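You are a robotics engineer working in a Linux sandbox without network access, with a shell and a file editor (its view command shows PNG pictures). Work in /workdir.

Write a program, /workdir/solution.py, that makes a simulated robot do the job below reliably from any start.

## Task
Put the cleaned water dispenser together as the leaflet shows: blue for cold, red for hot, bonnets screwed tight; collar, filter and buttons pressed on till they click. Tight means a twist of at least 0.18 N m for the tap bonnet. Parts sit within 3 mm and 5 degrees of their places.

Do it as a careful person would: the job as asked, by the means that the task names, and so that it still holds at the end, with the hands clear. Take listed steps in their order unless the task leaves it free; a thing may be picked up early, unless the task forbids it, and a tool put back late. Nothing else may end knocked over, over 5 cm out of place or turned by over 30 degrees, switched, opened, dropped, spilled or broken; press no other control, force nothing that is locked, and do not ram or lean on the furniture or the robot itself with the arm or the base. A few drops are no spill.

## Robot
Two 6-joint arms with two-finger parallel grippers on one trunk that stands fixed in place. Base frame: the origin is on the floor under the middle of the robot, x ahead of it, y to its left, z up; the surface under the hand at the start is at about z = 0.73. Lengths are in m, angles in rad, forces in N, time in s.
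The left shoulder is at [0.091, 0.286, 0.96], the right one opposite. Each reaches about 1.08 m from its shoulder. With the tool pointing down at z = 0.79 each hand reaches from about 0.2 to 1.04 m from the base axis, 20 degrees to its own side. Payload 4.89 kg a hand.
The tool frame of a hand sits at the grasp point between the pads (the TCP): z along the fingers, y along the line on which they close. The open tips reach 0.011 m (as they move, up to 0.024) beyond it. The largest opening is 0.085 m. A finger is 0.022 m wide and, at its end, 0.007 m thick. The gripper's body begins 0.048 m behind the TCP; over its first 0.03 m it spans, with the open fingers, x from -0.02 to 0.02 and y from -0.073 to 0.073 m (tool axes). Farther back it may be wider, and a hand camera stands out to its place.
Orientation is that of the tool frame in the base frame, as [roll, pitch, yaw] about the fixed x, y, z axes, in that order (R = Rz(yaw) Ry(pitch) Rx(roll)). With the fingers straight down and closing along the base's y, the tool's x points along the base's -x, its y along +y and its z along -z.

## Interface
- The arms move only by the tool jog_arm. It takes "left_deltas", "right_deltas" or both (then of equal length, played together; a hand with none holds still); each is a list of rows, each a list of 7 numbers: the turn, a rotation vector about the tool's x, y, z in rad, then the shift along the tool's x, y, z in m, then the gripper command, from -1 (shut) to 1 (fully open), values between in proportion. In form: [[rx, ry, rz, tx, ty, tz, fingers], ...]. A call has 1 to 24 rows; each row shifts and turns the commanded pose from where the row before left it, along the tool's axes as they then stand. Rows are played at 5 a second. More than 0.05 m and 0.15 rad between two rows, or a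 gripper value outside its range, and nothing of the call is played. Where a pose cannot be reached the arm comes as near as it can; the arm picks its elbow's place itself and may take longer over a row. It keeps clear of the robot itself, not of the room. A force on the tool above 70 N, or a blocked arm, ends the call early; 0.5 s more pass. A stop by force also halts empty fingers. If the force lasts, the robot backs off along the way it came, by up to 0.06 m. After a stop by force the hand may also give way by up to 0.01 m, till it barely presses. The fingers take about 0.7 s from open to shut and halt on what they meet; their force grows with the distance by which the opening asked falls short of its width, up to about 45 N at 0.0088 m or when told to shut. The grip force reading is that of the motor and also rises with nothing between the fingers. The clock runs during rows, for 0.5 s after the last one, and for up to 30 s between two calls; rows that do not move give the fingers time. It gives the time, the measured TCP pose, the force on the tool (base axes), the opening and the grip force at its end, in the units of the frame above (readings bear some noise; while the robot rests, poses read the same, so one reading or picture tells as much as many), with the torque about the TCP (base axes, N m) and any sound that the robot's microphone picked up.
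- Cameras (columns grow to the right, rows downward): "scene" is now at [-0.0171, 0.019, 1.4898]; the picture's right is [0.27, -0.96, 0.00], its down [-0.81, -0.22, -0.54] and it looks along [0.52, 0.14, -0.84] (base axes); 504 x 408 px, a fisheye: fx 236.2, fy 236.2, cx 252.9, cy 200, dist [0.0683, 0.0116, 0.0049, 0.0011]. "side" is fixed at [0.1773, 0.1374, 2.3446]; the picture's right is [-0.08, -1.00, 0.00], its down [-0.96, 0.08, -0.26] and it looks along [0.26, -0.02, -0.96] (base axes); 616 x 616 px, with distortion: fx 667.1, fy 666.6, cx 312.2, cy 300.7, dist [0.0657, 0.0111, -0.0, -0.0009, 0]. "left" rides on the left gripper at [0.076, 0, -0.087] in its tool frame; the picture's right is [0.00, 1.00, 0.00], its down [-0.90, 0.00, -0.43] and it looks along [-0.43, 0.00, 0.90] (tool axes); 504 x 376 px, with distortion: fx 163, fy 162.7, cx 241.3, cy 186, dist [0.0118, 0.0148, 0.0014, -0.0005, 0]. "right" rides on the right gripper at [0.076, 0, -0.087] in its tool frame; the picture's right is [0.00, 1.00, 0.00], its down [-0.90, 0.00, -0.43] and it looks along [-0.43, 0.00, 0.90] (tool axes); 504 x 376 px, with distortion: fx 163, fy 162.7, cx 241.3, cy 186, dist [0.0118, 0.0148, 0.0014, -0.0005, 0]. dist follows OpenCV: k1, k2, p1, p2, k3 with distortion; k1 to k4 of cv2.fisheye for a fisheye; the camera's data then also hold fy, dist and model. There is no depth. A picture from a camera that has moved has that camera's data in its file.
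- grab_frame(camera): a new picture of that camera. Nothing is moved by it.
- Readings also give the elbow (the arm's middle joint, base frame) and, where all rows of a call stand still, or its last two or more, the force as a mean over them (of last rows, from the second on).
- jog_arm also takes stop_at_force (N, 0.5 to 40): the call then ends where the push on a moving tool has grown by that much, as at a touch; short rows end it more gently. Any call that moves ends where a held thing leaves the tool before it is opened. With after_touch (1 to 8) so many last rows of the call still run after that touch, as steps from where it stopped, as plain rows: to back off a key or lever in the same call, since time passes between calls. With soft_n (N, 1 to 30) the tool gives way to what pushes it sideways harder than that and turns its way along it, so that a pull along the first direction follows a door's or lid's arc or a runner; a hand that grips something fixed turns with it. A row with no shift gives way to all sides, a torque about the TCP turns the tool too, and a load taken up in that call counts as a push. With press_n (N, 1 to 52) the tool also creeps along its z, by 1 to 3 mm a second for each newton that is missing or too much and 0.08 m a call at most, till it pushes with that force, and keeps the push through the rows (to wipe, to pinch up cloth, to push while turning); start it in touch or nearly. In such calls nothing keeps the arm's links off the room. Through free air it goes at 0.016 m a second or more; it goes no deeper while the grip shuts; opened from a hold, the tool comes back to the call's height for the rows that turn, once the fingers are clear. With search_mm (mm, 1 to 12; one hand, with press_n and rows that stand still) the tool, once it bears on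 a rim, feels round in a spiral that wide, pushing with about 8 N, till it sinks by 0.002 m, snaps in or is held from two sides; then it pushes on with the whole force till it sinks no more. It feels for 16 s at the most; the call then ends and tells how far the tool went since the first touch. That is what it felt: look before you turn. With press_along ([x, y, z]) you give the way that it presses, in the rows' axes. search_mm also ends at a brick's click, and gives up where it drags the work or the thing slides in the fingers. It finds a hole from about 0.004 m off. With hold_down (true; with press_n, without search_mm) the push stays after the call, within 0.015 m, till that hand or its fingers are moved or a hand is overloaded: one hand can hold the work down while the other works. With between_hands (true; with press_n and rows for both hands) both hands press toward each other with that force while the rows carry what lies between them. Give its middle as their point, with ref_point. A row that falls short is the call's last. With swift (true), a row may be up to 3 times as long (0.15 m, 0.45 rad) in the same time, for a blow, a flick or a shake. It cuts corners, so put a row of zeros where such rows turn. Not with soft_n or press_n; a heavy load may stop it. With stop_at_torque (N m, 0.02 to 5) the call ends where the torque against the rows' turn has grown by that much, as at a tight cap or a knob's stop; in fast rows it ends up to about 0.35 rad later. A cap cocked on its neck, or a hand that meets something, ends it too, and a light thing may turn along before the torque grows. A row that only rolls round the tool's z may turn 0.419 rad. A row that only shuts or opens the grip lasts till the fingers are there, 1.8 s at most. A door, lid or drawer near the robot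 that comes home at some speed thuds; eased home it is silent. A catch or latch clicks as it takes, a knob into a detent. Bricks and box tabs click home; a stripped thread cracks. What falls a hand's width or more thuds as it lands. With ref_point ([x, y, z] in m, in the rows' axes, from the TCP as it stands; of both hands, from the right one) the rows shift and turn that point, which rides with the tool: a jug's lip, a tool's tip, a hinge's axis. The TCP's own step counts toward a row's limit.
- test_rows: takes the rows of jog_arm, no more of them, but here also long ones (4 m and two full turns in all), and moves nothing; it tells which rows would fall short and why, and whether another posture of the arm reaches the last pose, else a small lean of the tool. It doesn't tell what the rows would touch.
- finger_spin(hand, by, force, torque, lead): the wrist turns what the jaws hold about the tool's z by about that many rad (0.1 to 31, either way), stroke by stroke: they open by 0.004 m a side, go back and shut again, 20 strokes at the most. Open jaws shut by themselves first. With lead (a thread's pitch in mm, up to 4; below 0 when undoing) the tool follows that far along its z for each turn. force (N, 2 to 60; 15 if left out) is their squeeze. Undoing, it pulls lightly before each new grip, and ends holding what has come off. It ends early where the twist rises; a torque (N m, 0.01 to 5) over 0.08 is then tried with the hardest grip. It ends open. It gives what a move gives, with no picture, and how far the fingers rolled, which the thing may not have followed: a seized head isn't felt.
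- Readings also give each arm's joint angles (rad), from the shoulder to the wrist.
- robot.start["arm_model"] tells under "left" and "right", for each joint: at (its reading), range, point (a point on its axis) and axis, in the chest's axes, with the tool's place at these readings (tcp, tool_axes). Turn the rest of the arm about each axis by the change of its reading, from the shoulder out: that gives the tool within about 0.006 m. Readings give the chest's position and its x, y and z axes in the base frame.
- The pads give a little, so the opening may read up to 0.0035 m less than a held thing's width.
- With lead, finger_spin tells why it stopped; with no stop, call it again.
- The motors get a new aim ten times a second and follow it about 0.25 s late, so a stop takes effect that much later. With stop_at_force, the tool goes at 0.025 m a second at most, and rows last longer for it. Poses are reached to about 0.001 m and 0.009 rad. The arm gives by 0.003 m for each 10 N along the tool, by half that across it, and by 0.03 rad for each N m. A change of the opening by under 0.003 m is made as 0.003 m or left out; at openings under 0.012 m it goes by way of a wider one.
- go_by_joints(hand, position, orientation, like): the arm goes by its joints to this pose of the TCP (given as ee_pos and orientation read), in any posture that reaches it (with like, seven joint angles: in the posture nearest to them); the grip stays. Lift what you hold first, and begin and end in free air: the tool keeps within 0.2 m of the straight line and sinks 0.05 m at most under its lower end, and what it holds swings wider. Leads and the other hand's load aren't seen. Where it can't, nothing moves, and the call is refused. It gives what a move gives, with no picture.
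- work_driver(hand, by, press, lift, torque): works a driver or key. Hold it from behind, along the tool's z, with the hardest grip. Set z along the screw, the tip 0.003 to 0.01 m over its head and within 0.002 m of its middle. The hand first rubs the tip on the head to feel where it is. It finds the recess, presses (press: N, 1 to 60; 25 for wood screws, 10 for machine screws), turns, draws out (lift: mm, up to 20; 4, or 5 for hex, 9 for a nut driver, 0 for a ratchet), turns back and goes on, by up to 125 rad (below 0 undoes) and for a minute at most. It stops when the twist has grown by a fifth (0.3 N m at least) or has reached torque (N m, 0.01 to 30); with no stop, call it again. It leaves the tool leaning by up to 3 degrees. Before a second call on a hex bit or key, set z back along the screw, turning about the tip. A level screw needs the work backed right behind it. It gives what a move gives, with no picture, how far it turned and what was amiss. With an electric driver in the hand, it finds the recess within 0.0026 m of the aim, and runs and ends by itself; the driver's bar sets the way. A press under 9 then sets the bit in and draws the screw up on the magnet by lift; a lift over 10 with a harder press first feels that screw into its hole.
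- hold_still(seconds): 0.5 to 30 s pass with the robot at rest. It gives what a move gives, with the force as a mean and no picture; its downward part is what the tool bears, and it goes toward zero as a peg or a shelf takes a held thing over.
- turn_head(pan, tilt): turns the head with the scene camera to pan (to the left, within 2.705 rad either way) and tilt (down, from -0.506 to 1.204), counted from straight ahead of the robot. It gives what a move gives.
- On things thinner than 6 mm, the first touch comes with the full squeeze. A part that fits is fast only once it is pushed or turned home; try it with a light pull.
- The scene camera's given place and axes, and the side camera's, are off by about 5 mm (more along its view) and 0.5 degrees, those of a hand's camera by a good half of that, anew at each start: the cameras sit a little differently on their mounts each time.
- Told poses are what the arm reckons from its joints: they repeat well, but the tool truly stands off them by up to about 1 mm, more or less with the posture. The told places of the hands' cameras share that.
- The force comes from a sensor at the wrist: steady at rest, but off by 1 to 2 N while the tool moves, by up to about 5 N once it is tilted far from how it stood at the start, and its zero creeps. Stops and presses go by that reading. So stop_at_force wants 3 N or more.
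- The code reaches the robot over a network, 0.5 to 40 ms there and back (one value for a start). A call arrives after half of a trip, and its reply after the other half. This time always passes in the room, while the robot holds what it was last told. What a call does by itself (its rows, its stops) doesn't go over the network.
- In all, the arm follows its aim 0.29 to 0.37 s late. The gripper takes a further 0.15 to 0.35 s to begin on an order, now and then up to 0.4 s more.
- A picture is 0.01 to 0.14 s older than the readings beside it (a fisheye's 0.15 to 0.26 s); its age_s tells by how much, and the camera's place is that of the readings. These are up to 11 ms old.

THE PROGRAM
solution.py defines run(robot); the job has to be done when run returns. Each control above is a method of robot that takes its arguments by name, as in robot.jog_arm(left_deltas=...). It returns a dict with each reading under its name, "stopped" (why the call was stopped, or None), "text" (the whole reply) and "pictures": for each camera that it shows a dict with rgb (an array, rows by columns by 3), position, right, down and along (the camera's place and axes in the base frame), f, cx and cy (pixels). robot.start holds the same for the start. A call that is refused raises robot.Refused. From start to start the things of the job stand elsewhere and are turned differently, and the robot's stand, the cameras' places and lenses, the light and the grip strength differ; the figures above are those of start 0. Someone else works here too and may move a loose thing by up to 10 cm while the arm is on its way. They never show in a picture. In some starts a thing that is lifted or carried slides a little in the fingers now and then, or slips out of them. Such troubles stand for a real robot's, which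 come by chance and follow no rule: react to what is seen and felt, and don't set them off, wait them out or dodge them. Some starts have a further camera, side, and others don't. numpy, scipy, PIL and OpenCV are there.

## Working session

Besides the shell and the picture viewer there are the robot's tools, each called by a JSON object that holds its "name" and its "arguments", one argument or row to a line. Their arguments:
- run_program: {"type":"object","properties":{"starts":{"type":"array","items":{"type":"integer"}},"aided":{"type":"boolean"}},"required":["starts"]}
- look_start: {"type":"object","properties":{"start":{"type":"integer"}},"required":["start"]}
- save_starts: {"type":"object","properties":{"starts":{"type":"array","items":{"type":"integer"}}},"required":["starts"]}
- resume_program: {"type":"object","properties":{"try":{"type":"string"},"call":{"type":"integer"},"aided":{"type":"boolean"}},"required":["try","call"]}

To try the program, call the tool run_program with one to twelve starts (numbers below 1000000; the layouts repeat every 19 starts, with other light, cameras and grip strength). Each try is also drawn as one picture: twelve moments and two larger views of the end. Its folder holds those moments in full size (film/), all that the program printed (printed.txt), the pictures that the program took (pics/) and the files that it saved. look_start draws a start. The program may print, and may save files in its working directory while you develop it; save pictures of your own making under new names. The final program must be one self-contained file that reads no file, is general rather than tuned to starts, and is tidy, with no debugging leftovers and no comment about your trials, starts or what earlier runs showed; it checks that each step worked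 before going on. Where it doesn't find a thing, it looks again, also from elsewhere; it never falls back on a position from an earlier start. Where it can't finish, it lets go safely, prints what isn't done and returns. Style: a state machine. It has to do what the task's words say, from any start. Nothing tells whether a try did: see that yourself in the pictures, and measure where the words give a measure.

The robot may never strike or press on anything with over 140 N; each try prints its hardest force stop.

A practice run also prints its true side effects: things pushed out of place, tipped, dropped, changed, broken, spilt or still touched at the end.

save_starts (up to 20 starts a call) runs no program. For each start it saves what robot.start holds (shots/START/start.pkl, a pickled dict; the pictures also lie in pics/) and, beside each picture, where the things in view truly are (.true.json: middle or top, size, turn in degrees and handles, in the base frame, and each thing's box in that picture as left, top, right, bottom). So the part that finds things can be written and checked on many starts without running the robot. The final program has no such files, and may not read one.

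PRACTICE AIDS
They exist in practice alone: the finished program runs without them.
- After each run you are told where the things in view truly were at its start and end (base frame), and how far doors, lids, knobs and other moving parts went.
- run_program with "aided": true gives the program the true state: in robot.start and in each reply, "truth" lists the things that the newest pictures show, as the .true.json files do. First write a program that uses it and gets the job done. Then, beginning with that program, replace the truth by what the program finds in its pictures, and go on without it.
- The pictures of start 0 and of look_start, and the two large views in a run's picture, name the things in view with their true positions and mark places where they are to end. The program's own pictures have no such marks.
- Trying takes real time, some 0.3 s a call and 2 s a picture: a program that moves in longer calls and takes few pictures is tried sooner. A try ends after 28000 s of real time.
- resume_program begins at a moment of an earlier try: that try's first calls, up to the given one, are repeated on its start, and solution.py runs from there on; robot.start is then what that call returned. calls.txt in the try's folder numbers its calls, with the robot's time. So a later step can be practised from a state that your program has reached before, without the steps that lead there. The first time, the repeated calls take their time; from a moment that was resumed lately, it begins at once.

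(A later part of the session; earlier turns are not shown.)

```bash
cd /workdir; cat src/d_plan.py src/e_motion.py
```

```text
# ------------------------------------------------------------------------------------------------
# Planning
# ------------------------------------------------------------------------------------------------

# How the hand holds a part: the width between the pads and, in the part's frame, the hand's lean and yaw
# and the place of the fingertips.
Grasp = namedtuple("Grasp", "width lean yaw tip")
# One carry: the hand takes the part at `pick` and sets it down at `place`, on the seat or on `spot`.
Carry = namedtuple("Carry", "cost side grasp pick place spot", defaults=[None])

LEAST_GAP = 0.003
HOVER = 0.04
YAWS = np.arange(36) * PI / 18
LEANS = np.radians([0, -10, 10, -20, 20, -30, 30, -40, 40, -45, 45])
STEEP_LEANS = np.radians([45, 50, 55, 60, 65, -35, -40, -45])
PAN_DIP = np.radians(5)
TRUNK = Solid(0, .82, 0, .17, .58, x=.02)


def taking_width(grasp):
    return grasp.width + 0.014


def leaving_width(grasp):
    return max(grasp.width + 0.008, 0.014)


def lean_cost(lean):
    """Upright is best; with the camera turned downward, it judges distances on the table poorly."""
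    return 2.5 * abs(lean) + 2.0 * max(-lean, 0)


def upright_grasp(width, tips, lean, yaw=0.0, x=0.0, y=0.0):
    """The grasp of a standing part at x, y, with the lowest edge of the fingertips at the height `tips`."""
    past = 0.014 * lean * np.cos(lean)
    return Grasp(width, lean, yaw, (x - past * np.cos(yaw), y - past * np.sin(yaw), tips + PAD_HALF_WIDTH * abs(np.sin(lean))))


def holding_poses(foot, yaws, grasp, tilt=0.0):
    """Poses in which the pads hold a part whose foot is at `foot`, one for each of the part's yaws."""
    yaws = np.asarray(yaws, float)
    poses = np.stack(np.broadcast_arrays(0.0, 0.0, 0.0, yaws + grasp.yaw, grasp.lean + tilt * np.cos(grasp.yaw)), -1)
    x, y, z = turn((0, tilt, 0)) @ grasp.tip
    aside = (x + 1j * y) * np.exp(1j * yaws)
    tips = foot + np.stack([aside.real, aside.imag, z + 0 * yaws], -1)
    poses[..., :3] = tips - tool_axes(poses)[..., 2] * tip_depth(grasp.width)
    return poses


def pressing_pose(top, yaw, lean):
    """The pose in which the lowest edge of the shut fingertips rests on this point."""
    pose = np.array([0, 0, 0, yaw, lean])
    edge = -PAD_HALF_WIDTH * np.sign(lean) if abs(lean) > 0.05 else 0.0
    pose[:3] = top - tool_axes(pose) @ (edge, 0, tip_depth(0.0))
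    return pose


def part_yaws(kind, frame):
    """The yaws that a part in this frame may as well be said to have."""
    return frame.yaw + (YAWS[:1] if np.sin(frame.tilt) > 0.1 else YAWS[::18] if kind.oblong else YAWS)


def moving_grasps(kind):
    """Grasps from above, by the part's middle."""
    yaws = (PI / 2,) if kind is PAN else YAWS[:18:3] if kind is GRILLE else (0.0,)
    return [upright_grasp(kind.width, kind.tips, lean, yaw) for lean in LEANS for yaw in yaws]


def spare_grasps(kind, tilt, final):
    """Grasps for when something stands in the way: the pan toward one end, a lying cylinder by both its ends."""
    if kind is PAN:
        return [upright_grasp(kind.width, kind.tips, lean, PI / 2, 0.0, y) for lean in LEANS for y in (-.045, -.025, .025, .045)]
    grasps = [upright_grasp(kind.height, 0.002, lean, yaw, 0.0, y) for lean in LEANS[:7] for yaw in (-PI / 2, PI / 2)
              for y in np.linspace(-1, 1, 5) * (kind.radius + 0.003) if tilt == final == 90]
    return [grasp._replace(tip=(kind.radius - grasp.tip[2], grasp.tip[1], kind.height / 2)) for grasp in grasps]


def fitting_grasps(kind):
    """Pan and grille go under the taps, so they are held near one end: the pan by its front wall."""
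    if not kind.oblong:
        return moving_grasps(kind)
    width, tips, x, ys = (.0025, .013, .0277, (.035, .045)) if kind is PAN else (.05, .002, 0.0, (.045, .055))
    return [upright_grasp(width, tips, lean, end * np.sign(lean) * PI / 2, x, end * y)
            for lean in STEEP_LEANS for end in (-1, 1) for y in ys]


@functools.lru_cache(maxsize=None)
def turning_grasps(kind, tilt, final):
    """Grasps by which a round part that rests at one tilt can be set down at another (both in degrees)."""
    tips = np.mgrid[-.016:.0161:.001, 0:1, -.016:.075:.001].reshape(3, -1).T
    finger = np.mgrid[-PAD_HALF_WIDTH:PAD_HALF_WIDTH:5j, 0:1, 0:.06:11j].reshape(3, -1).T
    rests = [kind.resting(0, 0, 0, 0, np.radians(angle)) for angle in (tilt, final)]
    grasps = []
    for slant in np.radians(np.arange(-60 - final, 61 - tilt, 5 if tilt > final + 60 else 15)):
        axes = turn((0, slant, 0))
        points = tips[:, None] + finger @ axes.T
        room = np.min([rest.outer(points)[..., 2].min(1) for rest in rests], axis=0)
        for solid in (solid for solid in kind.solids if solid.radius < 0.02):
            core = (np.outer(np.arange(solid.z0 + .001, solid.z1 - .001, .0005), UP) - tips[:, None]) @ axes
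            held = 0.0005 * np.sum((np.abs(core[..., 0]) < .01) & (np.abs(core[..., 2] - .016) < .015), 1)
            able = (room > 0.0015) & (held > 0.003)
            for wider in (other for other in kind.solids if other.radius > solid.radius):
                able &= wider.distance(points.reshape(-1, 3)).reshape(len(tips), -1).min(1) > 0.002
            if able.any():
                best = np.argmax(able * (np.minimum(held, .014) + np.minimum(room, .004) - 0.05 * np.abs(core[..., 0].mean(1))))
                grasps += [Grasp(2 * solid.radius, slant * np.cos(yaw), yaw, tuple(tips[best])) for yaw in (0.0, PI)]
    return grasps


def span(a, b):
    """A measure of the way between poses: about how far the parts of the hand travel."""
    step = np.asarray(b) - a
    return length(step[..., :3]) + 0.1 * np.abs(step[..., 3]) + 0.25 * np.abs(step[..., 4])


def fine_line(a, b, spacing=0.008):
    return chain(a, b, int(span(a, b) / spacing) + 2)


class Planner:
    """Chooses grasps and ways for one arm at a time, the other standing where `resting` says."""

    def __init__(self, world, arms, resting):
        self.world, self.arms, self.resting = world, arms, dict(resting)
        self.random = np.random.default_rng(0)

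    def spheres(self, side, poses, hand):
        arm = self.arms[side]
        joints = arm.solve(poses)
        links, link_radii = arm.link_spheres(joints)
        centres = np.einsum("nij,mj->nmi", tool_axes(poses), hand[:, :3]) + poses[:, None, :3]
        return joints, np.concatenate([links, centres], 1), np.r_[link_radii, hand[:, 3]]

    def examine(self, side, poses, opening, load=None, without=None):
        """For each pose the least free space round the arm (negative if out of reach), and a cost."""
        poses = np.reshape(poses, (-1, 5))
        free, cost = np.full(len(poses), -1.0), np.full(len(poses), np.inf)
        hand = hand_spheres(round(opening, 3))
        hand = hand if load is None else np.vstack([load, hand])
        able = np.flatnonzero(self.arms[side].solve(poses)["ease"] > 0)
        for batch in np.array_split(able, len(able) // 400 + 1) if len(able) else ():
            joints, centres, radii = self.spheres(side, poses[batch], hand)
            slack = np.r_[np.zeros(len(radii) - len(hand)), hand[:, 4]]
            gaps = self.world.gaps(centres.reshape(-1, 3), np.tile(radii, len(batch)), without)
            gaps = gaps.reshape(len(batch), -1) + slack
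            gaps[:, :-len(hand)] -= 0.005
            free[batch] = np.minimum(gaps.min(1), self.robot_gap(side, centres, radii, len(hand)))
            weights = np.where(slack > 0.002, 0.02, radii / 0.02)
            cost[batch] = np.exp(-np.maximum(gaps, 0) / 0.006) @ weights + 1.5 * np.exp(-joints["ease"] / 0.15)
        return free, np.where(free >= LEAST_GAP, cost, np.inf)

    def robot_gap(self, side, centres, radii, hand_size):
        """Free space between an arm and the trunk, its own upper arm and the other arm."""
        def between(points, sizes, others, other_sizes):
            return (length(points[:, :, None] - others[:, None]) - sizes[:, None] - other_sizes).min((1, 2))

        other = "left" if side == "right" else "right"
        bulky = np.vstack([hand_spheres(FULL_OPENING)[-11:], (0, 0, -.035, .075, 0)])
        _, parked, parked_radii = self.spheres(other, self.resting[other][None], bulky)
        big = np.flatnonzero(radii > 0.02)
        tool = big[big >= len(radii) - hand_size]
        trunk = TRUNK.distance(centres[:, big].reshape(-1, 3)).reshape(len(centres), -1) - radii[big]
        return np.min([trunk.min(1), between(centres[:, big[::2]], radii[big[::2]], parked, parked_radii) - 0.03,
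                       between(centres[:, tool], radii[tool], centres[:, :9:2], radii[:9:2]) - 0.03], axis=0)

    def descent_cost(self, side, poses, height, opening, without=None):
        """The cost of coming straight down by `height` onto each of the poses."""
        _, cost = self.examine(side, poses, opening, without=without)
        for lift in np.linspace(0, height, int(height / 0.015) + 2)[:0:-1]:
            able = np.isfinite(cost)
            cost[able] = np.maximum(cost[able], self.examine(side, raised(poses[able], lift), opening, None, without)[1])
        return cost

    def table_option(self, side, part, frame, grasp):
        """Cost and pose of the best way to hold the part where it stands on the table in this frame."""
        poses = holding_poses(frame.origin, part_yaws(part.kind, frame), grasp, frame.tilt)
        cost = self.descent_cost(side, poses, HOVER, taking_width(grasp), part)
        cost += 0.1 * (1 - np.cos(poses[:, 3]))
        return cost.min(), self.arms[side].unwound(poses[cost.argmin()])

    def seat_option(self, side, step, part, grasp):
        """Cost and pose of the best way to hold the part on its seat, the camera facing the front panel."""
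        frame = self.world.release(step)
        poses = holding_poses(frame.origin, part_yaws(step.kind, frame), grasp)
        cost = self.descent_cost(side, poses, standoff(step), leaving_width(grasp), part)
        if step.kind is BONNET:
            room = self.stroke_room(side, step, poses[0, 3] - grasp.yaw, grasp, part, LEAST_GAP)
            cost += np.where(room >= 2, 10 / np.maximum(room, 1), np.inf)
        if step.kind is PAN:
            dipped = poses + (0, 0, 0.012, 0, PAN_DIP * np.sign(grasp.lean))
            cost = np.maximum(cost, self.examine(side, dipped, grasp.width, without=part)[1])
        cost += 0.0 if step.kind.oblong else 0.4 * (1 + np.cos(poses[:, 3] - self.world.dispenser.yaw))
        return cost.min(), self.arms[side].unwound(poses[cost.argmin()])

    def stroke_room(self, side, step, yaw, grasp, part, gap):
        """From each of the YAWS, counted from `yaw`, by how many of them the hand can turn a bonnet clockwise."""
        poses = holding_poses(self.world.seat(step).origin, yaw + YAWS, grasp)
        able = self.examine(side, poses, leaving_width(grasp), without=part)[0] >= gap
        able &= self.arms[side].solve(poses)["ease"] > 10 * gap
        return np.cumprod([np.roll(able, k) for k in range(13)], axis=0)[1:].sum(0)

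    def carries(self, step, parts):
        """Ways to fit one of the parts, best first: directly, or by first setting it down elsewhere."""
        fits = sorted(((cost + lean_cost(grasp.lean) * (not step.kind.oblong), side, grasp, pose)
                       for side in self.arms for grasp in fitting_grasps(step.kind)
                       for cost, pose in [self.seat_option(side, step, parts[0], grasp)] if cost < 1e3),
                      key=lambda fit: fit[0])
        direct = []
        for cost, side, grasp, place in fits:
            if direct and cost > min(carry.cost for carry, _ in direct) + 0.3:
                break
            for part in (part for part in parts if part.frame.tilt < 0.1):
                more, pick = self.table_option(side, part, part.frame, grasp)
                if more < np.inf:
                    direct.append((Carry(cost + more, side, grasp, pick, place), part))
        direct.sort(key=lambda option: option[0].cost)
        good = [option for option in direct if option[0].cost < fits[0][0] + 3.5]
        yield from good
        for part in parts:
            yield from ((carry, part) for carry in self.handovers(part, fits[:1] + fits[1:12:5]))
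        yield from direct[len(good):]

    def clearings(self, _, parts):
        """Ways to move other parts that stand close to one of these, the closest first."""
        def gap(other):
            points = np.vstack([part.middle for part in parts])
            return min(solid.distance(other.frame.inner(points)).min() for solid in other.kind.solids)

        for other in sorted(self.world.loose, key=gap):
            if other not in parts and gap(other) < 0.1:
                yield from ((carry, other) for carry in self.moves(other, self.takes(other, other.frame, 0), 0))

    def free_spots(self, part):
        """Places on the table with room for the part, the roomiest first."""
        xy = np.mgrid[0.3:0.95:0.05, -0.55:0.56:0.05].reshape(2, -1).T
        points = np.c_[xy, np.full(len(xy), self.world.table + 0.1)]
        room = np.min([self.world.gaps(points + height * UP, np.zeros(len(xy)), part, 0.3)
                       for height in (0.0, 0.1)], axis=0)
        for kind, frame in self.world.bodies(part):
            room = np.minimum(room, length(xy - frame.origin[:2]) - kind.radius + 0.03)
        room = np.minimum(room, self.world.clutter.inland(xy) + 0.02) - part.kind.radius
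        fit = (room > 0.02) & (self.world.dispenser.inner(points)[:, :2] ** 2 @ (1, 1) > (0.2 + part.kind.radius) ** 2)
        order = np.argsort(0.1 * length(xy - self.world.dispenser.origin[:2]) - room)
        return xy[order[fit[order]]]

    def takes(self, part, frame, final):
        """Ways to take the part where it rests in this frame, so that it can be set down at the `final` tilt."""
        kind, tilt = part.kind, round(np.degrees(frame.tilt))
        for grasps in (turning_grasps(kind, tilt, final) if tilt else moving_grasps(kind), spare_grasps(kind, tilt, final)):
            takes = [(cost + lean_cost(pose[4]), side, grasp, pose) for side in self.arms for grasp in grasps
                     for cost, pose in [self.table_option(side, part, frame, grasp)] if cost < np.inf]
            if takes:
                break
        return sorted(takes, key=lambda take: take[0])

    def moves(self, part, takes, final, onward=lambda frame: 0.0):
        """Carries that leave the part on a free spot at the `final` tilt, in a frame whose `onward` cost is low."""
        kind, found = part.kind, []
        for spot in self.free_spots(part)[:60] if takes else ():
            frames = [kind.resting(*spot, self.world.table, yaw, np.radians(final))
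                      for yaw in (YAWS[::3] if final else YAWS[:18:3] if kind.oblong else YAWS[:1])]
            for later, frame in sorted(zip(map(onward, frames), frames), key=lambda pair: pair[0])[:4]:
                options = (Carry(cost + more + later, side, grasp, pick, place, frame) for cost, side, grasp, pick in takes[:8]
                           for more, place in [self.table_option(side, part, frame, grasp)] if more < np.inf)
                found += itertools.islice(options, 3 * (later < np.inf))
            if len({id(carry.spot) for carry in found}) >= 12:
                break
        return sorted(found, key=lambda carry: carry.cost)[:4]

    def handovers(self, part, fits):
        """Carries to a spot from which one of the `fits` can take the part, or from which it can be stood up."""
        def standing(frame):
            return min([take[0] for take in self.takes(part, frame, 0)], default=np.inf)

        takes = self.takes(part, part.frame, 0)
        for _, side, grasp, _ in fits:
            yield from self.moves(part, takes, 0, lambda frame: self.table_option(side, part, frame, grasp)[0])
        if part.frame.tilt > 0.1:
            final = min(round(np.degrees(part.frame.tilt)), 80 if part.kind is BAFFLE else 97 if part.kind is VALVE else 90)
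            yield from self.moves(part, self.takes(part, part.frame, final), final, standing)

    def viewpoints(self, targets, sides, yaws=YAWS[::3], facing=UP):
        """Sides and poses, best first, from which a camera sees the targets from near by, and from `facing`."""
        targets = targets[::len(targets) // 16 + 1]
        eyes = targets.mean(0) + np.mgrid[-.3:.31:.06, -.3:.31:.06, .14:.45:.06].reshape(3, -1).T
        rays = targets - eyes[:, None]
        sighted = self.world.in_line_of_sight(np.repeat(eyes, len(targets), 0), np.tile(targets, (len(eyes), 1)))
        worth = sighted.reshape(len(eyes), -1) * np.maximum(-rays @ facing / length(rays), 0) ** 2 / (length(rays) + 0.2)
        options = []
        for yaw, lean in itertools.product(yaws, (-0.4, 0.0, 0.4, 0.8)):
            axes = tool_axes((0, 0, 0, yaw, lean))
            x, y, z = np.moveaxis(rays @ axes, -1, 0)
            gain = np.sum(worth * ((np.abs(x) < 0.45 * z) & (np.abs(y) < 0.8 * z)) * z / length(rays), 1) * (1 - 0.15 * abs(lean))
            poses = np.c_[eyes - axes @ CAMERA, np.tile((yaw, lean), (len(eyes), 1))]
            for side in sides:
                able = np.flatnonzero((gain > 0) & (self.arms[side].solve(poses)["ease"] > 0.1))
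                able = able[np.argsort(-gain[able])[:30]]
                able = able[self.examine(side, poses[able], FULL_OPENING)[0] > 0.03]
                options += [(gain[i], side, self.arms[side].unwound(poses[i])) for i in able[:1]]
        return [(side, pose) for _, side, pose in sorted(options, key=lambda option: -option[0])]

    def nudges(self, contact, outward, travel, leeway, without):
        """Side and first pose, best first, for shut fingers to push inward at `contact`, or within `leeway` of it."""
        tips = np.mgrid[-PAD_HALF_WIDTH:PAD_HALF_WIDTH:23j, -.007:.007:2j, -.012:0:13j].reshape(3, -1).T + tip_depth(0.0) * UP
        options = []
        for side, arm in self.arms.items():
            poses = np.vstack([holding_poses(contact, YAWS, upright_grasp(0, 0, lean)) for lean in (-0.4, 0.4, *STEEP_LEANS)])
            points = np.einsum("nij,mj->nmi", tool_axes(poses), tips) + poses[:, None, :3] - contact
            foremost = np.where(points[..., 2] < 0.004, points @ outward, 1.0).argmin(1)
            poses[:, :3] -= points[np.arange(len(poses)), foremost] * (1, 1, 0)
            for aside in np.linspace(-leeway, leeway, 5):
                moved = poses + np.r_[aside * np.cross(UP, outward), 0, 0]
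                cost = self.descent_cost(side, moved, 0.02, 0.0, without) + 60 * abs(aside)
                cost += self.examine(side, moved - np.r_[travel * outward, 0, 0], 0.0, without=without)[1]
                options += [(cost[i], side, arm.unwound(moved[i])) for i in np.argsort(cost)[:2] if cost[i] < np.inf]
        return [(side, pose) for _, side, pose in sorted(options, key=lambda option: option[0])]

    def route(self, side, start, goal, opening, load=None, without=None):
        """Waypoints from start to goal that touch nothing: up, across and down if that can be done."""
        start, goal = self.arms[side].unwound([start, goal])
        ends = self.examine(side, [start, goal], opening, load, without)[0] - 0.001
        if ends[1] < 0:
            return None

        def clear(a, b, margin):
            line = fine_line(a, b)
            needed = np.minimum(margin, np.minimum(ends[0] + 0.2 * span(start, line), ends[1] + 0.2 * span(goal, line)))
            return all(np.all(self.examine(side, line[part], opening, load, without)[0] >= needed[part])
                       for part in (slice(2, None, 6), slice(None)))

        if span(start, goal) < 0.05 and clear(start, goal, 0.008):
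            return [goal]
        lowest = max(start[2], goal[2], self.world.table + 0.14)
        for margin in (0.025, 0.012):
            for height in lowest + np.arange(0, 0.3, 0.03):
                way = [start, raised(start, height - start[2]), raised(goal, height - goal[2]), goal]
                if all(clear(way[k], way[k + 1], margin) for k in (1, 0, 2)):
                    return way[1:]
        for margin in (0.015, 0.008):
            way = self.explore(start, goal, functools.partial(clear, margin=margin))
            if way:
                return way[1:]
        return None

    def explore(self, start, goal, clear):
        """Grows a tree of straight moves from each end till they meet, and shortens the way."""
        low = np.minimum(start, goal) - (0.2, 0.2, 0.0, 0.4, 0.0)
        high = np.maximum(start, goal) + (0.2, 0.2, 0.3, 0.4, 0.0)
        trees = [[start]], [[goal]]
        for count in range(500):
            grown, other = trees if count % 2 else trees[::-1]
            aim = self.random.uniform(low, high)
            branch = min(grown, key=lambda way: span(way[-1], aim))
            tip = branch[-1] + (aim - branch[-1]) * min(1.0, self.random.uniform(0.03, 0.15) / span(branch[-1], aim))
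            if not clear(branch[-1], tip):
                continue
            grown.append(branch + [tip])
            meeting = min(other, key=lambda way: span(way[-1], tip))
            if clear(tip, meeting[-1]):
                way = grown[-1] + meeting[::-1]
                way, short = (way if grown is trees[0] else way[::-1]), [start]
                while len(way) > 1:
                    way = way[next(k for k in range(len(way) - 1, 0, -1) if k == 1 or clear(way[0], way[k])):]
                    short.append(way[0])
                return short
        return None


# ------------------------------------------------------------------------------------------------
# Moving the hands
# ------------------------------------------------------------------------------------------------

class Link:
    """Calls the robot, and keeps its latest readings and the sounds that it has heard."""

    def __init__(self, robot):
        self.robot, self.reply, self.sounds = robot, robot.start, []

    def call(self, control, **arguments):
        try:
            self.reply = getattr(self.robot, control)(**arguments)
        except self.robot.Refused as refusal:
            raise Trouble(f"{control} was refused: {refusal}")
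        self.sounds += [line for line in self.reply["text"].splitlines() if line.startswith("heard")]
        return self.reply


class Hand:
    """One arm with its gripper. Every move starts from the measured pose."""

    def __init__(self, link, side):
        self.link, self.side = link, side
        self.model = ArmModel(link.robot.start["arm_model"][side], link.robot.start["chest position"])
        self.fingers = 2 * min(self.width / FULL_OPENING, 1.0) - 1

    def reading(self, name):
        return np.array(self.link.reply[f"{self.side}_{name}"], float)

    @property
    def width(self):
        return float(self.reading("gripper_width"))

    @property
    def frame(self):
        return Frame(self.reading("ee_pos"), Rotation.from_euler("xyz", self.reading("orientation")).as_matrix())

    @property
    def pose(self):
        frame = self.frame
        return self.model.unwound([*frame.origin, frame.yaw, np.arctan2(frame.axes[2, 0], -frame.axes[2, 2])])

    def picture(self):
        return self.link.robot.grab_frame(camera=self.side)["pictures"][self.side]

    def rows(self, frames):
        steps = (a.inverse() @ b for a, b in zip([self.frame] + frames, frames))
        return [[*Rotation.from_matrix(step.axes).as_rotvec().tolist(), *step.origin.tolist(), float(self.fingers)]
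                for step in steps]

    def play(self, rows, **options):
        """Plays the rows; returns why they were stopped, or None."""
        for first in range(0, len(rows), 24):
            stopped = self.link.call("jog_arm", **{f"{self.side}_deltas": rows[first:first + 24]}, **options)["stopped"]
            if stopped and "left the tool" in stopped:
                raise Slip("it slipped out of the fingers")
            if stopped:
                return stopped
        return None

    def still(self, count):
        return [[0.0] * 6 + [float(self.fingers)]] * count

    def trace(self, waypoints, stride):
        """Tool frames along straight lines through the waypoints, `stride` apart at most."""
        frames, last = [], self.pose
        for pose in waypoints:
            count = max(span(last, pose) / stride, np.abs(pose[3:] - last[3:]).sum() / 0.13)
            frames += [tool_frame(p) for p in chain(last, pose, int(count) + 2)[1:]]
            last = pose
        return frames

    def can_follow(self, waypoints):
        frames = self.trace(waypoints, 0.04)
        picked = [frames[k] for k in np.unique(np.linspace(0, len(frames) - 1, 24).round().astype(int))]
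        try:
            return "short" not in self.link.robot.test_rows(**{f"{self.side}_deltas": self.rows(picked)})["text"]
        except self.link.robot.Refused:
            return False

    def move(self, waypoints, stride=0.025):
        """Goes through free air, and comes to rest."""
        stopped = self.play(self.rows(self.trace(waypoints, stride)) + self.still(2))
        if stopped or span(self.pose, waypoints[-1]) > 0.012:
            raise Trouble(f"the {self.side} hand did not get there: {stopped or 'out of reach'}")

    def shift(self, offset, stride=0.01):
        frame, count = self.frame, int(length(offset) / stride) + 1
        return self.rows([Frame(frame.origin + np.multiply(offset, k / count), frame.axes) for k in range(1, count + 1)])

    def rise(self, height):
        stopped = height and self.play(self.shift(height * UP) + self.still(2))
        if stopped:
            raise Trouble(f"the {self.side} hand could not rise: {stopped}")

    def settle(self, pose, tolerance=0.0003):
        """Comes to the pose finely. The joints have play, so each try ends on the same way down."""
        radial = (pose[:3] - self.model.base) * (1, 1, 0)
        aside = np.r_[np.cross(UP, radial) * 0.002 / length(radial), 0, 0]
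        for _ in range(5):
            self.move([raised(pose, 0.007) + aside, raised(pose, 0.004), raised(pose, 0.0015), pose], 0.006)
            if length(self.pose[:2] - pose[:2]) < tolerance:
                break

    def feel(self, offset, force=4.0, stride=0.003):
        """Moves by the offset unless it meets something on the way; tells whether it did."""
        stopped = self.play(self.shift(offset, stride), stop_at_force=force)
        if stopped and "as was asked" not in stopped:
            raise Trouble(f"the {self.side} hand was stopped: {stopped}")
        return bool(stopped)

    def press(self, force, rows=None, **options):
        """Pushes straight down with this force."""
        return self.play(rows or self.still(5), press_n=force, press_along=(-self.frame.axes[2]).tolist(), **options)

    def open(self, width):
        self.fingers = 2 * width / FULL_OPENING - 1
        self.play(self.still(2))

    def shut(self):
        self.open(0.0)
```

```bash
cd /workdir; cat src/f1_view.py
```

```text
# ------------------------------------------------------------------------------------------------
# Pictures
# ------------------------------------------------------------------------------------------------

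WOOD = (0.15, 0.22, 4.95)  # about the logarithms of its red over green, its green over blue, and its red


def sample(image, pixels):
    """The image at these pixels (columns, rows), interpolated; zero outside."""
    flat = np.asarray(pixels, np.float32).reshape(-1, 2)
    padded = np.resize(flat, (len(flat) // 1024 + 1, 1024, 2))
    values = cv2.remap(image, padded, None, cv2.INTER_LINEAR).reshape(-1, *image.shape[2:])
    return values[:len(flat)].reshape(pixels.shape[:-1] + image.shape[2:])


def paint_hull(image, pixels):
    hull = cv2.convexHull(np.round(np.clip(pixels, -4000, 4000) * 16).astype(np.int32))
    cv2.fillConvexPoly(image, hull, 1, cv2.LINE_8, 4)


class View:
    """A picture of a hand camera.

    `mount` corrects the camera's told place, in the tool's axes: a shift, and a turn about the TCP.
    """

    def __init__(self, picture, tool, opening, mount):
        axes = np.array([picture["right"], picture["down"], picture["along"]]).T
        self.told = tool.inverse() @ Frame(picture["position"], Rotation.from_matrix(axes).as_matrix())
        self.tool, self.opening, self.mount = tool, opening, mount
        self.focal = np.array([picture["f"], picture.get("fy", picture["f"])])
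        self.centre = np.array([picture["cx"], picture["cy"]])
        self.distortion = np.r_[picture.get("dist", []), np.zeros(5)][:5]
        self.rgb = picture["rgb"].astype(np.float32)
        self.clear = self.free = self.unhidden()

    @property
    def camera(self):
        return self.tool @ Frame(self.mount[:3], turn(self.mount[3:])) @ self.told

    def project(self, points):
        """Pixels of the points; those that the lens cannot see come out far off the picture."""
        local = self.camera.inner(points)
        depth = np.maximum(local[..., 2], np.hypot(local[..., 0], local[..., 1]) / 2.5 + 1e-9)
        x, y = local[..., 0] / depth, local[..., 1] / depth
        k1, k2, p1, p2, k3 = self.distortion
        r = x * x + y * y
        gain = 1 + r * (k1 + r * (k2 + r * k3))
        bent = np.stack([x * gain + 2 * p1 * x * y + p2 * (r + 2 * x * x),
                         y * gain + 2 * p2 * x * y + p1 * (r + 2 * y * y)], -1)
        return bent * self.focal + self.centre

    def on_level(self, pixels, z):
        """The points at height z that show at these pixels."""
        plain = cv2.undistortPoints(((pixels - self.centre) / self.focal)[:, None], np.eye(3), self.distortion)
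        rays = np.c_[plain[:, 0], np.ones(len(pixels))] @ self.camera.axes.T
        return self.camera.origin + rays * (z - self.camera.origin[2]) / np.minimum(rays[:, 2:], -0.01)

    def shows(self, layer, points):
        return sample(self.layers[layer] * self.clear, self.project(points))

    def layers(self):
        """Images from 0 to 1: the brightness, and how surely each pixel is wood or has a part's colour."""
        soft = cv2.GaussianBlur(self.rgb, (0, 0), 0.7)
        red, green, blue = np.moveaxis(np.log(soft + 6), -1, 0)
        tones = np.stack([red - green, green - blue, red], -1)
        wood, shown = WOOD, tones[self.clear > 0][::4]
        for _ in range(4):
            alike = shown[np.all(np.abs(shown - wood) < (0.09, 0.12, 1.0), -1)]
            wood = np.median(alike, 0) if len(alike) > 500 else wood
        warm, yellow, light = np.moveaxis(tones - wood, -1, 0)

        def ramp(values, start, end):
            return np.clip((values - start) / (end - start), 0, 1).astype(np.float32)

        cool = -(warm + yellow)
        layers = {"bright": soft[..., 2] / 255, "lit": soft[..., 0] / 255, "red": ramp(warm - 0.3 * yellow, 0.1, 0.6),
                  "green": ramp(yellow - warm, 0.15, 0.55) * ramp(yellow, -0.3, -0.15)}
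        layers["blue"] = ramp(cool, 0.3, 0.95) * (1 - layers["green"])
        plain = 1 - np.maximum(layers["red"], layers["green"])
        brown, neutral = plain * ramp(cool, 0.42, 0.1), plain * ramp(cool, 0.95, 0.7)
        layers["wood"] = brown * ramp(light, -1.9, -1.4)
        layers["grey"] = (1 - brown) * neutral
        layers["dark"] = (1 - brown * ramp(light, -0.95, -0.45)) * neutral * ramp(light, -0.1, -0.35)
        return layers

    def unhidden(self):
        """1 where the picture shows something other than the hand itself."""
        hidden = np.zeros(self.rgb.shape[:2], np.uint8)
        ball = np.vstack([np.eye(3), -np.eye(3), (np.indices((2, 2, 2)).reshape(3, -1).T * 2 - 1) / np.sqrt(3)])
        for *centre, radius, _ in hand_spheres(round(self.opening, 3))[:-11]:
            paint_hull(hidden, self.project(self.tool.outer(centre + ball * (radius + 0.002))))
        hidden = np.maximum.accumulate(hidden, axis=0)
        hidden[:2] = hidden[:, :2] = hidden[:, -2:] = 1
        return (1 - hidden).astype(np.float32)


# ------------------------------------------------------------------------------------------------
# Fitting shapes to pictures
# ------------------------------------------------------------------------------------------------

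def outside(view, frame, solids, pixels):
    """About how many pixels each of these lies outside the outline of the solids; negative within."""
    distance = np.full(len(pixels), 1e3)
    for solid in solids:
        ring = cv2.convexHull(view.project(frame.outer(solid.corners)).astype(np.float32))[:, 0]
        normals = (np.roll(ring, -1, axis=0) - ring)[:, ::-1] * (1, -1)
        normals /= length(normals)[:, None] + 1e-9
        distance = np.minimum(distance, (pixels @ normals.T - np.sum(ring * normals, 1)).max(1))
    return distance


def outline(view, frame, solid, spacing=3.0):
    """Points (in the frame) along the solid's outline in the view, and the outward directions in the picture."""
    pixels = view.project(frame.outer(solid.corners)).astype(np.float32)
    ring = cv2.convexHull(pixels, returnPoints=False).ravel()
    ring = np.r_[ring, ring[0]]
    sides = np.diff(pixels[ring], axis=0)
    run = np.r_[0, np.cumsum(length(sides))]
    at = np.linspace(0, run[-1], int(np.clip(run[-1] / spacing, 12, 160)), endpoint=False)
    side = np.minimum(np.searchsorted(run, at, side="right"), len(sides)) - 1
    points = np.stack([np.interp(at, run, values) for values in solid.corners[ring].T], -1)
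    return points, sides[side, ::-1] * (1, -1) / (length(sides[side])[:, None] + 1e-9)


def find_edges(image, pixels, outward, reach):
    """How far outward from each pixel the image falls most steeply, and whether it clearly does."""
    steps = np.arange(-reach - 1, reach + 1.01, 0.5)
    profile = sample(image, pixels[:, None] + steps[:, None] * outward[:, None])
    fall, steps = profile[:, :-2] - profile[:, 2:], steps[1:-1]
    peak = (fall[:, 1:-1] >= fall[:, :-2]) & (fall[:, 1:-1] >= fall[:, 2:])
    best = (peak * fall[:, 1:-1] * np.exp(-0.5 * (steps[1:-1] / reach) ** 2)).argmax(1) + 1
    before, top, after = (fall[np.arange(len(fall)), best + k] for k in (-1, 0, 1))
    offset = steps[best] + 0.25 * (before - after) / np.minimum(before - 2 * top + after, -1e-6)
    return offset, (top > 0.025) & (top >= np.maximum(before, after))


def fit_outlines(views, marks, place, spread, reaches, visible, bleed=1e-6):
    """Moves a thing till its outlines lie on the edges in the views.

    A mark is a solid, an image layer, and +1 or -1 as the layer is higher or lower inside. `place` gives the thing's
    frame for a vector of corrections, of which `spread` tells the likely sizes. All edges may lie about `bleed` pixels
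    too far in or out. Returns the frame, the number of outline points in sight, and the share of them on an edge.
    """
    spread = np.r_[spread, bleed]
    x, expected, close = np.zeros(len(spread)), 0, 0
    for reach in reaches:
        frame, seen, expected = place(x), [], 0
        for view in views:
            for solid, layer, sign in marks:
                points, outward = outline(view, frame, solid)
                pixels = view.project(frame.outer(points))
                keep = np.minimum(*(sample(view.clear, pixels + k * outward) for k in (-reach - 1, reach + 1))) > 0.99
                keep[keep] = visible(view, frame, points[keep], solid)
                if keep.any():
                    offset, found = find_edges(view.layers[layer], pixels[keep], sign * outward[keep], reach)
                    edge = pixels[keep] + sign * offset[:, None] * outward[keep]
                    seen.append((view, points[keep][found], edge[found], outward[keep][found]))
                    expected += keep.sum()
        groups = [(view, *(np.vstack(column) for column in zip(*(rest for v, *rest in seen if v is view))))
                  for view in dict.fromkeys(view for view, *_ in seen)]

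        def misses(x):
            frame = place(x)
            return np.concatenate([np.sum((view.project(frame.outer(points)) - edge) * outward, 1) + x[-1]
                                   for view, points, edge, outward in groups] + [np.zeros(0)])

        for _ in range(3):
            miss = misses(x)
            slopes = np.stack([misses(x + step) - miss for step in np.diag(spread) / 100], -1) * 100
            weights = 1 / (1 + (miss / max(0.4, reach / 4)) ** 2)
            x = x - spread * np.linalg.solve((slopes.T * weights) @ slopes + np.eye(len(x)),
                                             (slopes.T * weights) @ miss + x / spread)
        close = np.sum(np.abs(misses(x)) < 1.0)
    return place(x), expected, close / max(expected, 1)
```

```bash
cd /workdir; cat src/f2_sight.py
```

```text
# ------------------------------------------------------------------------------------------------
# Finding the things
# ------------------------------------------------------------------------------------------------

def disc(z, radius, x=0.0, y=0.0):
    return Solid(z, z, radius, x=x, y=y)


DISPENSER_MARKS = [(Solid(BODY.z1, BODY.z1, BODY.radius, BODY.dx, BODY.dy), "bright", 1),
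                   (disc(BODY.z1, TANK.radius, TANK.x), "bright", -1), (LEDGE, "bright", 1),
                   *((disc(TAP_TOP, radius, TAP_X, y), "bright", sign)
                     for y in (COLD_Y, HOT_Y) for radius, sign in ((.0133, 1), (.0096, -1)))]
LEAST_SCORE = 0.2


class Sight:
    """Keeps the world up to date from pictures of the hand cameras."""

    def __init__(self, world):
        self.world = world
        self.mounts = {"left": np.zeros(6), "right": np.zeros(6)}

    def find_dispenser(self, views):
        """Looks for the white top with its dark tank, and then for the side that has the taps."""
        world, cell = self.world, 0.005
        plane = np.moveaxis(np.mgrid[0.1:1.2:cell, -0.8:0.8:cell, 0:1], 0, -1)[:, :, 0] + (world.table + BODY.z1) * UP
        level = (sum(view.shows("bright", plane) for view in views)
                 / np.maximum(sum(sample(view.clear, view.project(plane)) for view in views), 0.1))
        patch = np.moveaxis(np.mgrid[-24:25, -24:25, 0:1], 0, -1).reshape(-1, 3) * cell + 0.2 * UP
        matches = []
        for yaw in np.arange(30) * PI / 60:
            local = patch @ turn_z(yaw)
            top = (BODY.distance(local) < 0) & (TANK.distance(local) > 0)
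            fit = cv2.matchTemplate(level, top.reshape(49, 49).astype(np.float32), cv2.TM_CCOEFF)
            row, column = np.unravel_index(fit.argmax(), fit.shape)
            matches.append((fit.max(), *plane[row + 24, column + 24, :2], yaw))
        _, x, y, yaw = max(matches)
        middles = [(solid.x, solid.y, (solid.z0 + solid.z1) / 2) for solid in FITTINGS]
        world.dispenser = min((Frame.level(x, y, world.table, yaw + quarter * PI / 2) for quarter in range(4)),
                              key=lambda frame: sum(view.shows("wood", frame.outer(middles)).sum() for view in views))

    def in_sight(self, view, frame, points, _):
        """Whether the camera looks down on each of the points, with nothing in between."""
        eye, points = view.camera.origin, frame.outer(points)
        return self.world.in_line_of_sight(eye, points) & (eye[2] - points[:, 2] > 0.25 * length(eye - points))

    def fingers_offset(self, view):
        """How far from their true place, in the tool's axes, the view shows the open fingertips."""
        bare, tip = copy.copy(view), tip_depth(view.opening)
        bare.clear = np.ones_like(view.clear)
        pads = [(Solid(tip - .03, tip, 0, .0095, .003, -.0022, side * (view.opening / 2 + .0039)), "lit", -1) for side in (-1, 1)]

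        def in_sight(_view, _frame, points, _solid):
            return (points[:, 2] > tip - 1e-5) | (np.abs(points[:, 1]) < view.opening / 2 + .002) & (points[:, 2] > tip - .028)

        frame, _, _ = fit_outlines([bare], pads, lambda x: view.tool @ Frame.level(*x[:3]), np.full(3, 0.004), (8, 5, 3, 2, 2), in_sight)
        return view.tool.inner(frame.origin)

    def calibrate(self, views):
        """The fingertips tell how each camera is shifted on its hand, and the dispenser how it is turned."""
        for mount in self.mounts.values():
            mount[:3] -= np.median([self.fingers_offset(view) for view in views if view.mount is mount] or [np.zeros(3)], axis=0)
        start = self.world.dispenser

        def place(x):
            self.mounts["left"][3:], self.mounts["right"][3:] = x[3:6], x[6:9]
            return start @ Frame.level(x[0], x[1], 0, x[2])

        spread = np.r_[0.003, 0.003, 0.015, np.full(6, 0.002)]
        self.world.dispenser, _, share = fit_outlines(views, DISPENSER_MARKS, place, spread,
                                                      (10, 7, 5, 3, 2, 1.5, 1.5), self.in_sight)
        DEBUG("calibrated", round(share, 2))
        return share > 0.5

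    def follow_dispenser(self, views, held=None):
        """Corrects the dispenser's place, by more if a little does not do; tells whether it is still about there."""
        start = self.world.dispenser

        def in_sight(view, frame, points, solid):
            seen = self.in_sight(view, frame, points, solid)
            return seen if held is None else seen & (outside(view, held.frame, held.kind.solids, view.project(frame.outer(points))) > 4)

        def fit(spread, reaches):
            return fit_outlines(views, DISPENSER_MARKS, lambda x: start @ Frame.level(x[0], x[1], 0, x[2]),
                                np.array([1, 1, 5]) * spread, reaches, in_sight)

        frame, expected, share = fit(0.0003, (4, 2, 1.5))
        if expected >= 60 and share < 0.7:
            wide = fit(0.003, (14, 10, 7, 5, 3, 2, 1.5))
            frame, expected, share = wide if wide[2] > max(share + 0.15, 0.6) else (frame, expected, share)
        DEBUG("dispenser", start.inner(frame.origin) * 1e3, round(np.degrees(wrap(frame.yaw - start.yaw)), 2), expected, round(share, 2))
        if expected >= 60 and share > 0.5:
            self.world.dispenser = frame
        return expected < 60 or share > 0.35

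    def beside_dispenser(self, view):
        """1 where the picture shows neither the hand nor the dispenser."""
        if "beside" not in view.layers:
            hidden = np.zeros(view.clear.shape, np.uint8)
            for solid in (BODY, *FITTINGS):
                corners = self.world.dispenser.outer(solid.corners)
                paint_hull(hidden, view.project(np.linspace(corners[:32], corners[32:], 4).reshape(-1, 3)))
            view.layers["beside"] = view.clear * (1 - cv2.dilate(hidden, np.ones((3, 3))))
        return view.layers["beside"]

    def mask(self, view, parts):
        """Sets which pixels are `free` for a part that is looked for: those beside the dispenser and these parts."""
        hidden = np.zeros(view.clear.shape, np.uint8)
        for part in parts:
            for solid in part.kind.solids:
                paint_hull(hidden, view.project(part.frame.outer(solid.corners)))
        view.free = self.beside_dispenser(view) * (1 - cv2.dilate(hidden, np.ones((3, 3))))

    def contrast(self, views, part):
        """How much more of its colour there is within the part's outline than round it, and the weight of the views."""
        total = weights = 0.0
        for view in views:
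            corners = view.project(part.frame.outer(np.vstack([solid.corners for solid in part.kind.solids])))
            pixels = np.linspace(corners.min(0) - 5, corners.max(0) + 5, 36)
            pixels = np.stack(np.meshgrid(*pixels.T), -1).reshape(-1, 2)
            clear = sample(view.free, pixels) > 0.99
            if clear.mean() < 0.2:
                continue
            distance = outside(view, part.frame, part.kind.solids, pixels)
            inner, ring = clear & (distance < 0), clear & (distance > 1) & (distance < 4)
            if inner.any() and ring.any():
                colour = sample(view.layers[part.colour], pixels)
                weight = sample(view.layers["wood"], pixels[ring]).mean() ** 4 * (inner.sum() / np.sum(distance < 0)) ** 2
                weight *= (0.5 / length(view.camera.origin - part.middle)) ** 2
                total, weights = total + weight * (colour[inner].mean() - colour[ring].mean()), weights + weight
        return total / (weights + 0.05), weights

    def fit_part(self, views, part, reaches):
        """The part, shifted and turned on the table till its outline fits the views."""
        def place(x):
            return Frame.level(*(part.middle + (x[0], x[1], 0)), x[2]) @ Frame(part.frame.origin - part.middle, part.frame.axes)

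        def in_sight(view, frame, points, solid):
            pixels = view.project(frame.outer(points))
            others = [other for other in part.kind.solids if other is not solid]
            in_own_shadow = (part.colour == "dark") & (frame.outer(points)[:, 2] < self.world.table + 0.001)
            return (outside(view, frame, others, pixels) > 1) & (sample(view.free, pixels) > 0.99) & ~in_own_shadow

        marks = [(solid, part.colour, 1) for solid in part.kind.solids]
        spread = np.array([0.005, 0.005, 0.3 if part.has_heading else 1e-6])
        part = Part(part.kind, part.colour, *fit_outlines(views, marks, place, spread, reaches, in_sight, bleed=0.5))
        part.score = part.share * self.contrast(views, part)[0]
        return part

    def follow(self, view, part, doubt=False):
        """Corrects the part's place, and if in `doubt` the way that it rests; tells whether it is still about there."""
        self.mask(view, [other for other in self.world.loose if other is not part])
        found = self.fit_part([view], part, (8, 4, 2, 2))
        for pixels in self.spots(view, part.colour) if doubt else ():
            if length(pixels - view.project(part.middle)).min() < 8:
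                for guess in self.guesses(view, part.kind, part.colour, pixels):
                    rival = self.fit_part([view], guess, (4, 3, 2, 2))
                    DEBUG("rival", round(np.degrees(rival.frame.tilt)), round(rival.score, 2), round(found.score, 2)) if rival.score > found.score - 0.05 and abs(np.sin(rival.frame.tilt) - np.sin(found.frame.tilt)) > .1 else None
                    if rival.score > found.score + 0.1:
                        found, part.foot_known = rival, False
        DEBUG("follow", part.kind.name, (found.middle - part.middle) * 1e3, found.edges, round(found.share, 2), part=found)
        if found.edges < 10:
            return not self.gone(view, part)
        if found.share > 0.45:
            part.frame = found.frame
        return found.share > 0.45

    def socket_depth(self, view, part, z):
        """How much darker the end face at the height z is within the socket's rim than round it."""
        angle = np.arange(12) * PI / 6
        rings = np.multiply.outer(part.kind.socket + np.array([-0.0022, 0.0022]), np.c_[np.cos(angle), np.sin(angle), 0 * angle])
        shifts = np.moveaxis(np.mgrid[-2:3, -2:3, 0:1], 0, -1).reshape(-1, 1, 1, 3) * 0.0006
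        light = np.log(sample(view.rgb, view.project(part.frame.outer(rings + shifts + z * UP))).sum(-1) + 20)
        return (light[:, 1] - light[:, 0]).mean(1).max()

    def find_foot(self, view, part):
        """Where an end of the part faces the camera, tells by the socket whether that is its foot."""
        eye = view.camera.origin - part.middle
        facing = eye @ part.frame.axes[:, 2] / length(eye)
        if part.kind.socket and abs(facing) > 0.5 and not (part.foot_known and part.has_heading):
            depth = self.socket_depth(view, part, part.kind.height * (facing > 0))
            DEBUG("socket", round(facing, 2), round(depth, 2))
            if (depth > 0.2) == (facing > 0):
                part.swap_ends()
            part.foot_known = True

    def seated(self, view, step):
        """Whether the view shows the step's part on its seat; None if it does not show enough of that place."""
        world, kind = self.world, step.kind
        seat = world.seat(step)
        if kind.oblong:
            solid = kind.solids[0]
            mark = (solid, "bright", -1) if kind is PAN else (replace(solid, z0=solid.z1), "bright", 1)
            frame, expected, share = fit_outlines([view], [mark], lambda x: seat @ Frame.level(x[0], x[1], 0, x[2]),
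                                                  np.array([0.001, 0.001, 0.01]), (3, 2, 1.5), self.in_sight, bleed=0.3)
            DEBUG("seated", seat.inner(frame.origin) * 1e3, expected, round(share, 2))
            near = np.all(np.abs(seat.inner(frame.origin)[:2]) < ((0.002, 0.004) if kind is PAN else 0.004))
            return near and share > (0.8 if kind is PAN else 0.93) if expected >= 40 else None
        points = np.vstack([seat.outer((solid.corners[32::2] + (0, 0, solid.z1) * np.array(0.4)) / 1.4) for solid in kind.solids])
        points = points[world.in_line_of_sight(view.camera.origin, points) & (sample(view.clear, view.project(points)) > 0.99)]
        DEBUG("seated", len(points), round(float(view.shows(step.colour, points).mean()), 2) if len(points) else None)
        return np.quantile(view.shows(step.colour, points), 0.8) > 0.25 if len(points) >= 4 else None

    def gone(self, view, part):
        """Whether the view shows bare wood where the part should be."""
        core = part.frame.outer([(0, 0, (solid.z0 + solid.z1) / 2) for solid in part.kind.solids])
        ring = view.project(core)[:, None] + 2.0 * np.array([(0, 0), (1, 0), (-1, 0), (0, 1), (0, -1)])
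        near = length(view.camera.origin - part.middle) < 0.4
        return near and sample((view.layers["wood"] - view.layers[part.colour]) * view.clear, ring).min() > 0.9

    def spots(self, view, colour):
        """The pixels of each patch of this colour that has wood round it."""
        labels, _ = ndimage.label(view.layers[colour] * view.free > 0.4)
        for label, box in enumerate(ndimage.find_objects(labels), 1):
            box = tuple(slice(max(side.start - 4, 0), side.stop + 4) for side in box)
            if np.sum(labels[box] == label) >= 8:
                spot = ndimage.binary_fill_holes(labels[box] == label)
                ring = np.abs(ndimage.distance_transform_edt(~spot) - 2.75) < 1.25
                if np.sum((view.layers["wood"][box] * view.free[box])[ring]) > 0.4 * ring.sum():
                    yield np.argwhere(spot)[::spot.sum() // 400 + 1, ::-1] + (box[1].start, box[0].start)

    def guesses(self, view, kind, colour, pixels):
        """Parts of this kind, upright or fallen over, that might account for a patch of colour."""
        def size(pixels):
            return 2 * cv2.minEnclosingCircle(pixels.astype(np.float32))[1] + 1

        table, corners = self.world.table, np.vstack([solid.corners for solid in kind.solids])
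        for tilt in np.radians([0, *kind.tilts]):
            middle = Part(kind, colour, kind.resting(0, 0, table, 0, tilt)).middle
            points = view.on_level(pixels, middle[2])[:, :2]
            longest = np.linalg.eigh(np.cov(points.T))[1][:, 1]
            yaw = np.arctan2(longest[1], longest[0]) + PI / 2 * kind.oblong
            centre = cv2.minEnclosingCircle(points.astype(np.float32))[0]
            spins = np.arange(1 if tilt == 0 else 4 if len(kind.solids) == 1 else 8) * PI / 4
            parts = [Part(kind, colour, kind.resting(*centre, table, yaw + spin, tilt)) for spin in spins]
            parts = [part for part in parts if 0.65 < size(pixels) / size(view.project(part.frame.outer(corners))) < 1.4]
            for part in parts:
                part.score = self.contrast([view], part)[0]
            yield from sorted(parts, key=lambda part: part.score)[-1:]

    def find_parts(self, views):
        """Looks for the parts that are missing, beside those that are known."""
        world = self.world
        wanted = world.missing()
        for view in views:
            self.mask(view, world.loose)
        guesses = [part for view in views for colour in {colour for _, colour in wanted} for pixels in self.spots(view, colour)
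                   for kind in {kind for kind, its in wanted if its == colour} for part in self.guesses(view, kind, colour, pixels)]
        tried, found = [], []
        for part in sorted(guesses, key=lambda part: -part.score):
            alike = [other for other in tried + found if (other.kind, other.colour) == (part.kind, part.colour)
                     and length(other.middle - part.middle) < 0.008 and other.frame.axes[:, 2] @ part.frame.axes[:, 2] > 0.8]
            if part.score > LEAST_SCORE and not alike:
                best = sorted(views, key=lambda view: -self.contrast([view], part)[1])[:6]
                tried.append(part)
                found.append(self.fit_part(best, part, (4, 3, 2)))
        for part in sorted(found, key=lambda part: -part.score * (1.25 if part.frame.tilt < 0.1 else 1.0)):
            apart = world.from_things(part_spheres(part.kind, part.frame)[:, :3], horizon=0.01).min() > 0.001
            if part.score > LEAST_SCORE and apart and (part.kind, part.colour) in wanted:
                wanted.remove((part.kind, part.colour))
                world.loose.append(part)

    def find_clutter(self, views):
        """Space through which wood is seen is empty. What remains, and stands on the table, is clutter."""
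        world, clutter = self.world, self.world.clutter
        taken = clutter.low.copy()
        for view in views:
            wood = cv2.erode(view.layers["wood"] * view.clear, np.ones((3, 3)))
            taken[taken] = sample(wood, view.project(clutter.cells[taken])) < 0.7
        labels, _ = ndimage.label(ndimage.binary_opening(~taken[..., 0], iterations=2))
        if not labels.any():
            raise Trouble("the table is not in sight")
        bare = labels == np.bincount(labels[labels > 0]).argmax()
        tabletop = np.zeros(labels.shape, np.uint8)
        paint_hull(tabletop, cv2.boxPoints(cv2.minAreaRect(np.argwhere(bare)[:, ::-1].astype(np.float32))))
        taken[taken] = world.from_things(clutter.cells[taken], horizon=0.02) > 0.012
        feet = taken[..., 0] & ndimage.binary_erosion(tabletop, iterations=2)
        feet[feet] = world.from_things(clutter.cells[..., 2, :][feet], horizon=0.02) > 0.012
        labels, count = ndimage.label(ndimage.binary_opening(feet, np.ones((2, 2))))
        stands = np.zeros(labels.shape, np.uint8)
        for label in range(1, count + 1):
            paint_hull(stands, np.argwhere(labels == label)[:, ::-1])
        taken &= ndimage.binary_dilation(stands, iterations=2)[..., None]
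        solid = np.logical_and.accumulate(taken, axis=2)
        floating = taken & ~solid
        solid[floating] = self.hides_wood(views, clutter.cells[floating], ndimage.binary_erosion(bare, iterations=2)) >= 2
        clutter.fill(ndimage.binary_dilation(solid, np.ones((3, 3, 3)), iterations=3, mask=taken), tabletop)
        across = clutter.cells[..., 0, 1][tabletop > 0]
        world.sides = (min(across.min(), -0.6), max(across.max(), 0.6))

    def hides_wood(self, views, points, bare):
        """For each of the points, in how many of the views it lies in front of the bare table."""
        world, count = self.world, np.zeros(len(points), int)
        for view in views:
            eye = view.camera.origin
            ground = eye + (points - eye) * (eye[2] - world.table) / np.maximum(eye[2] - points[:, 2:], 1e-3)
            cells = (ground - world.clutter.corner)[:, 1::-1] / Clutter.CELL
            count += sample(bare.astype(np.float32), cells) * sample(self.beside_dispenser(view), view.project(points)) > 0.99
        return count

    def unseen(self, views):
        """Points of the largest patch of the table that the dispenser has hidden from all the views."""
        clutter = self.world.clutter
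        hidden = clutter.field[..., 0] < 0
        for view in views:
            points = clutter.cells[..., 0, :][hidden]
            hidden[hidden] = (sample(self.beside_dispenser(view), view.project(points)) < 0.99)
        labels, _ = ndimage.label(hidden)
        return clutter.cells[..., 0, :][hidden & (labels == np.bincount(labels[hidden], minlength=1).argmax())]
```

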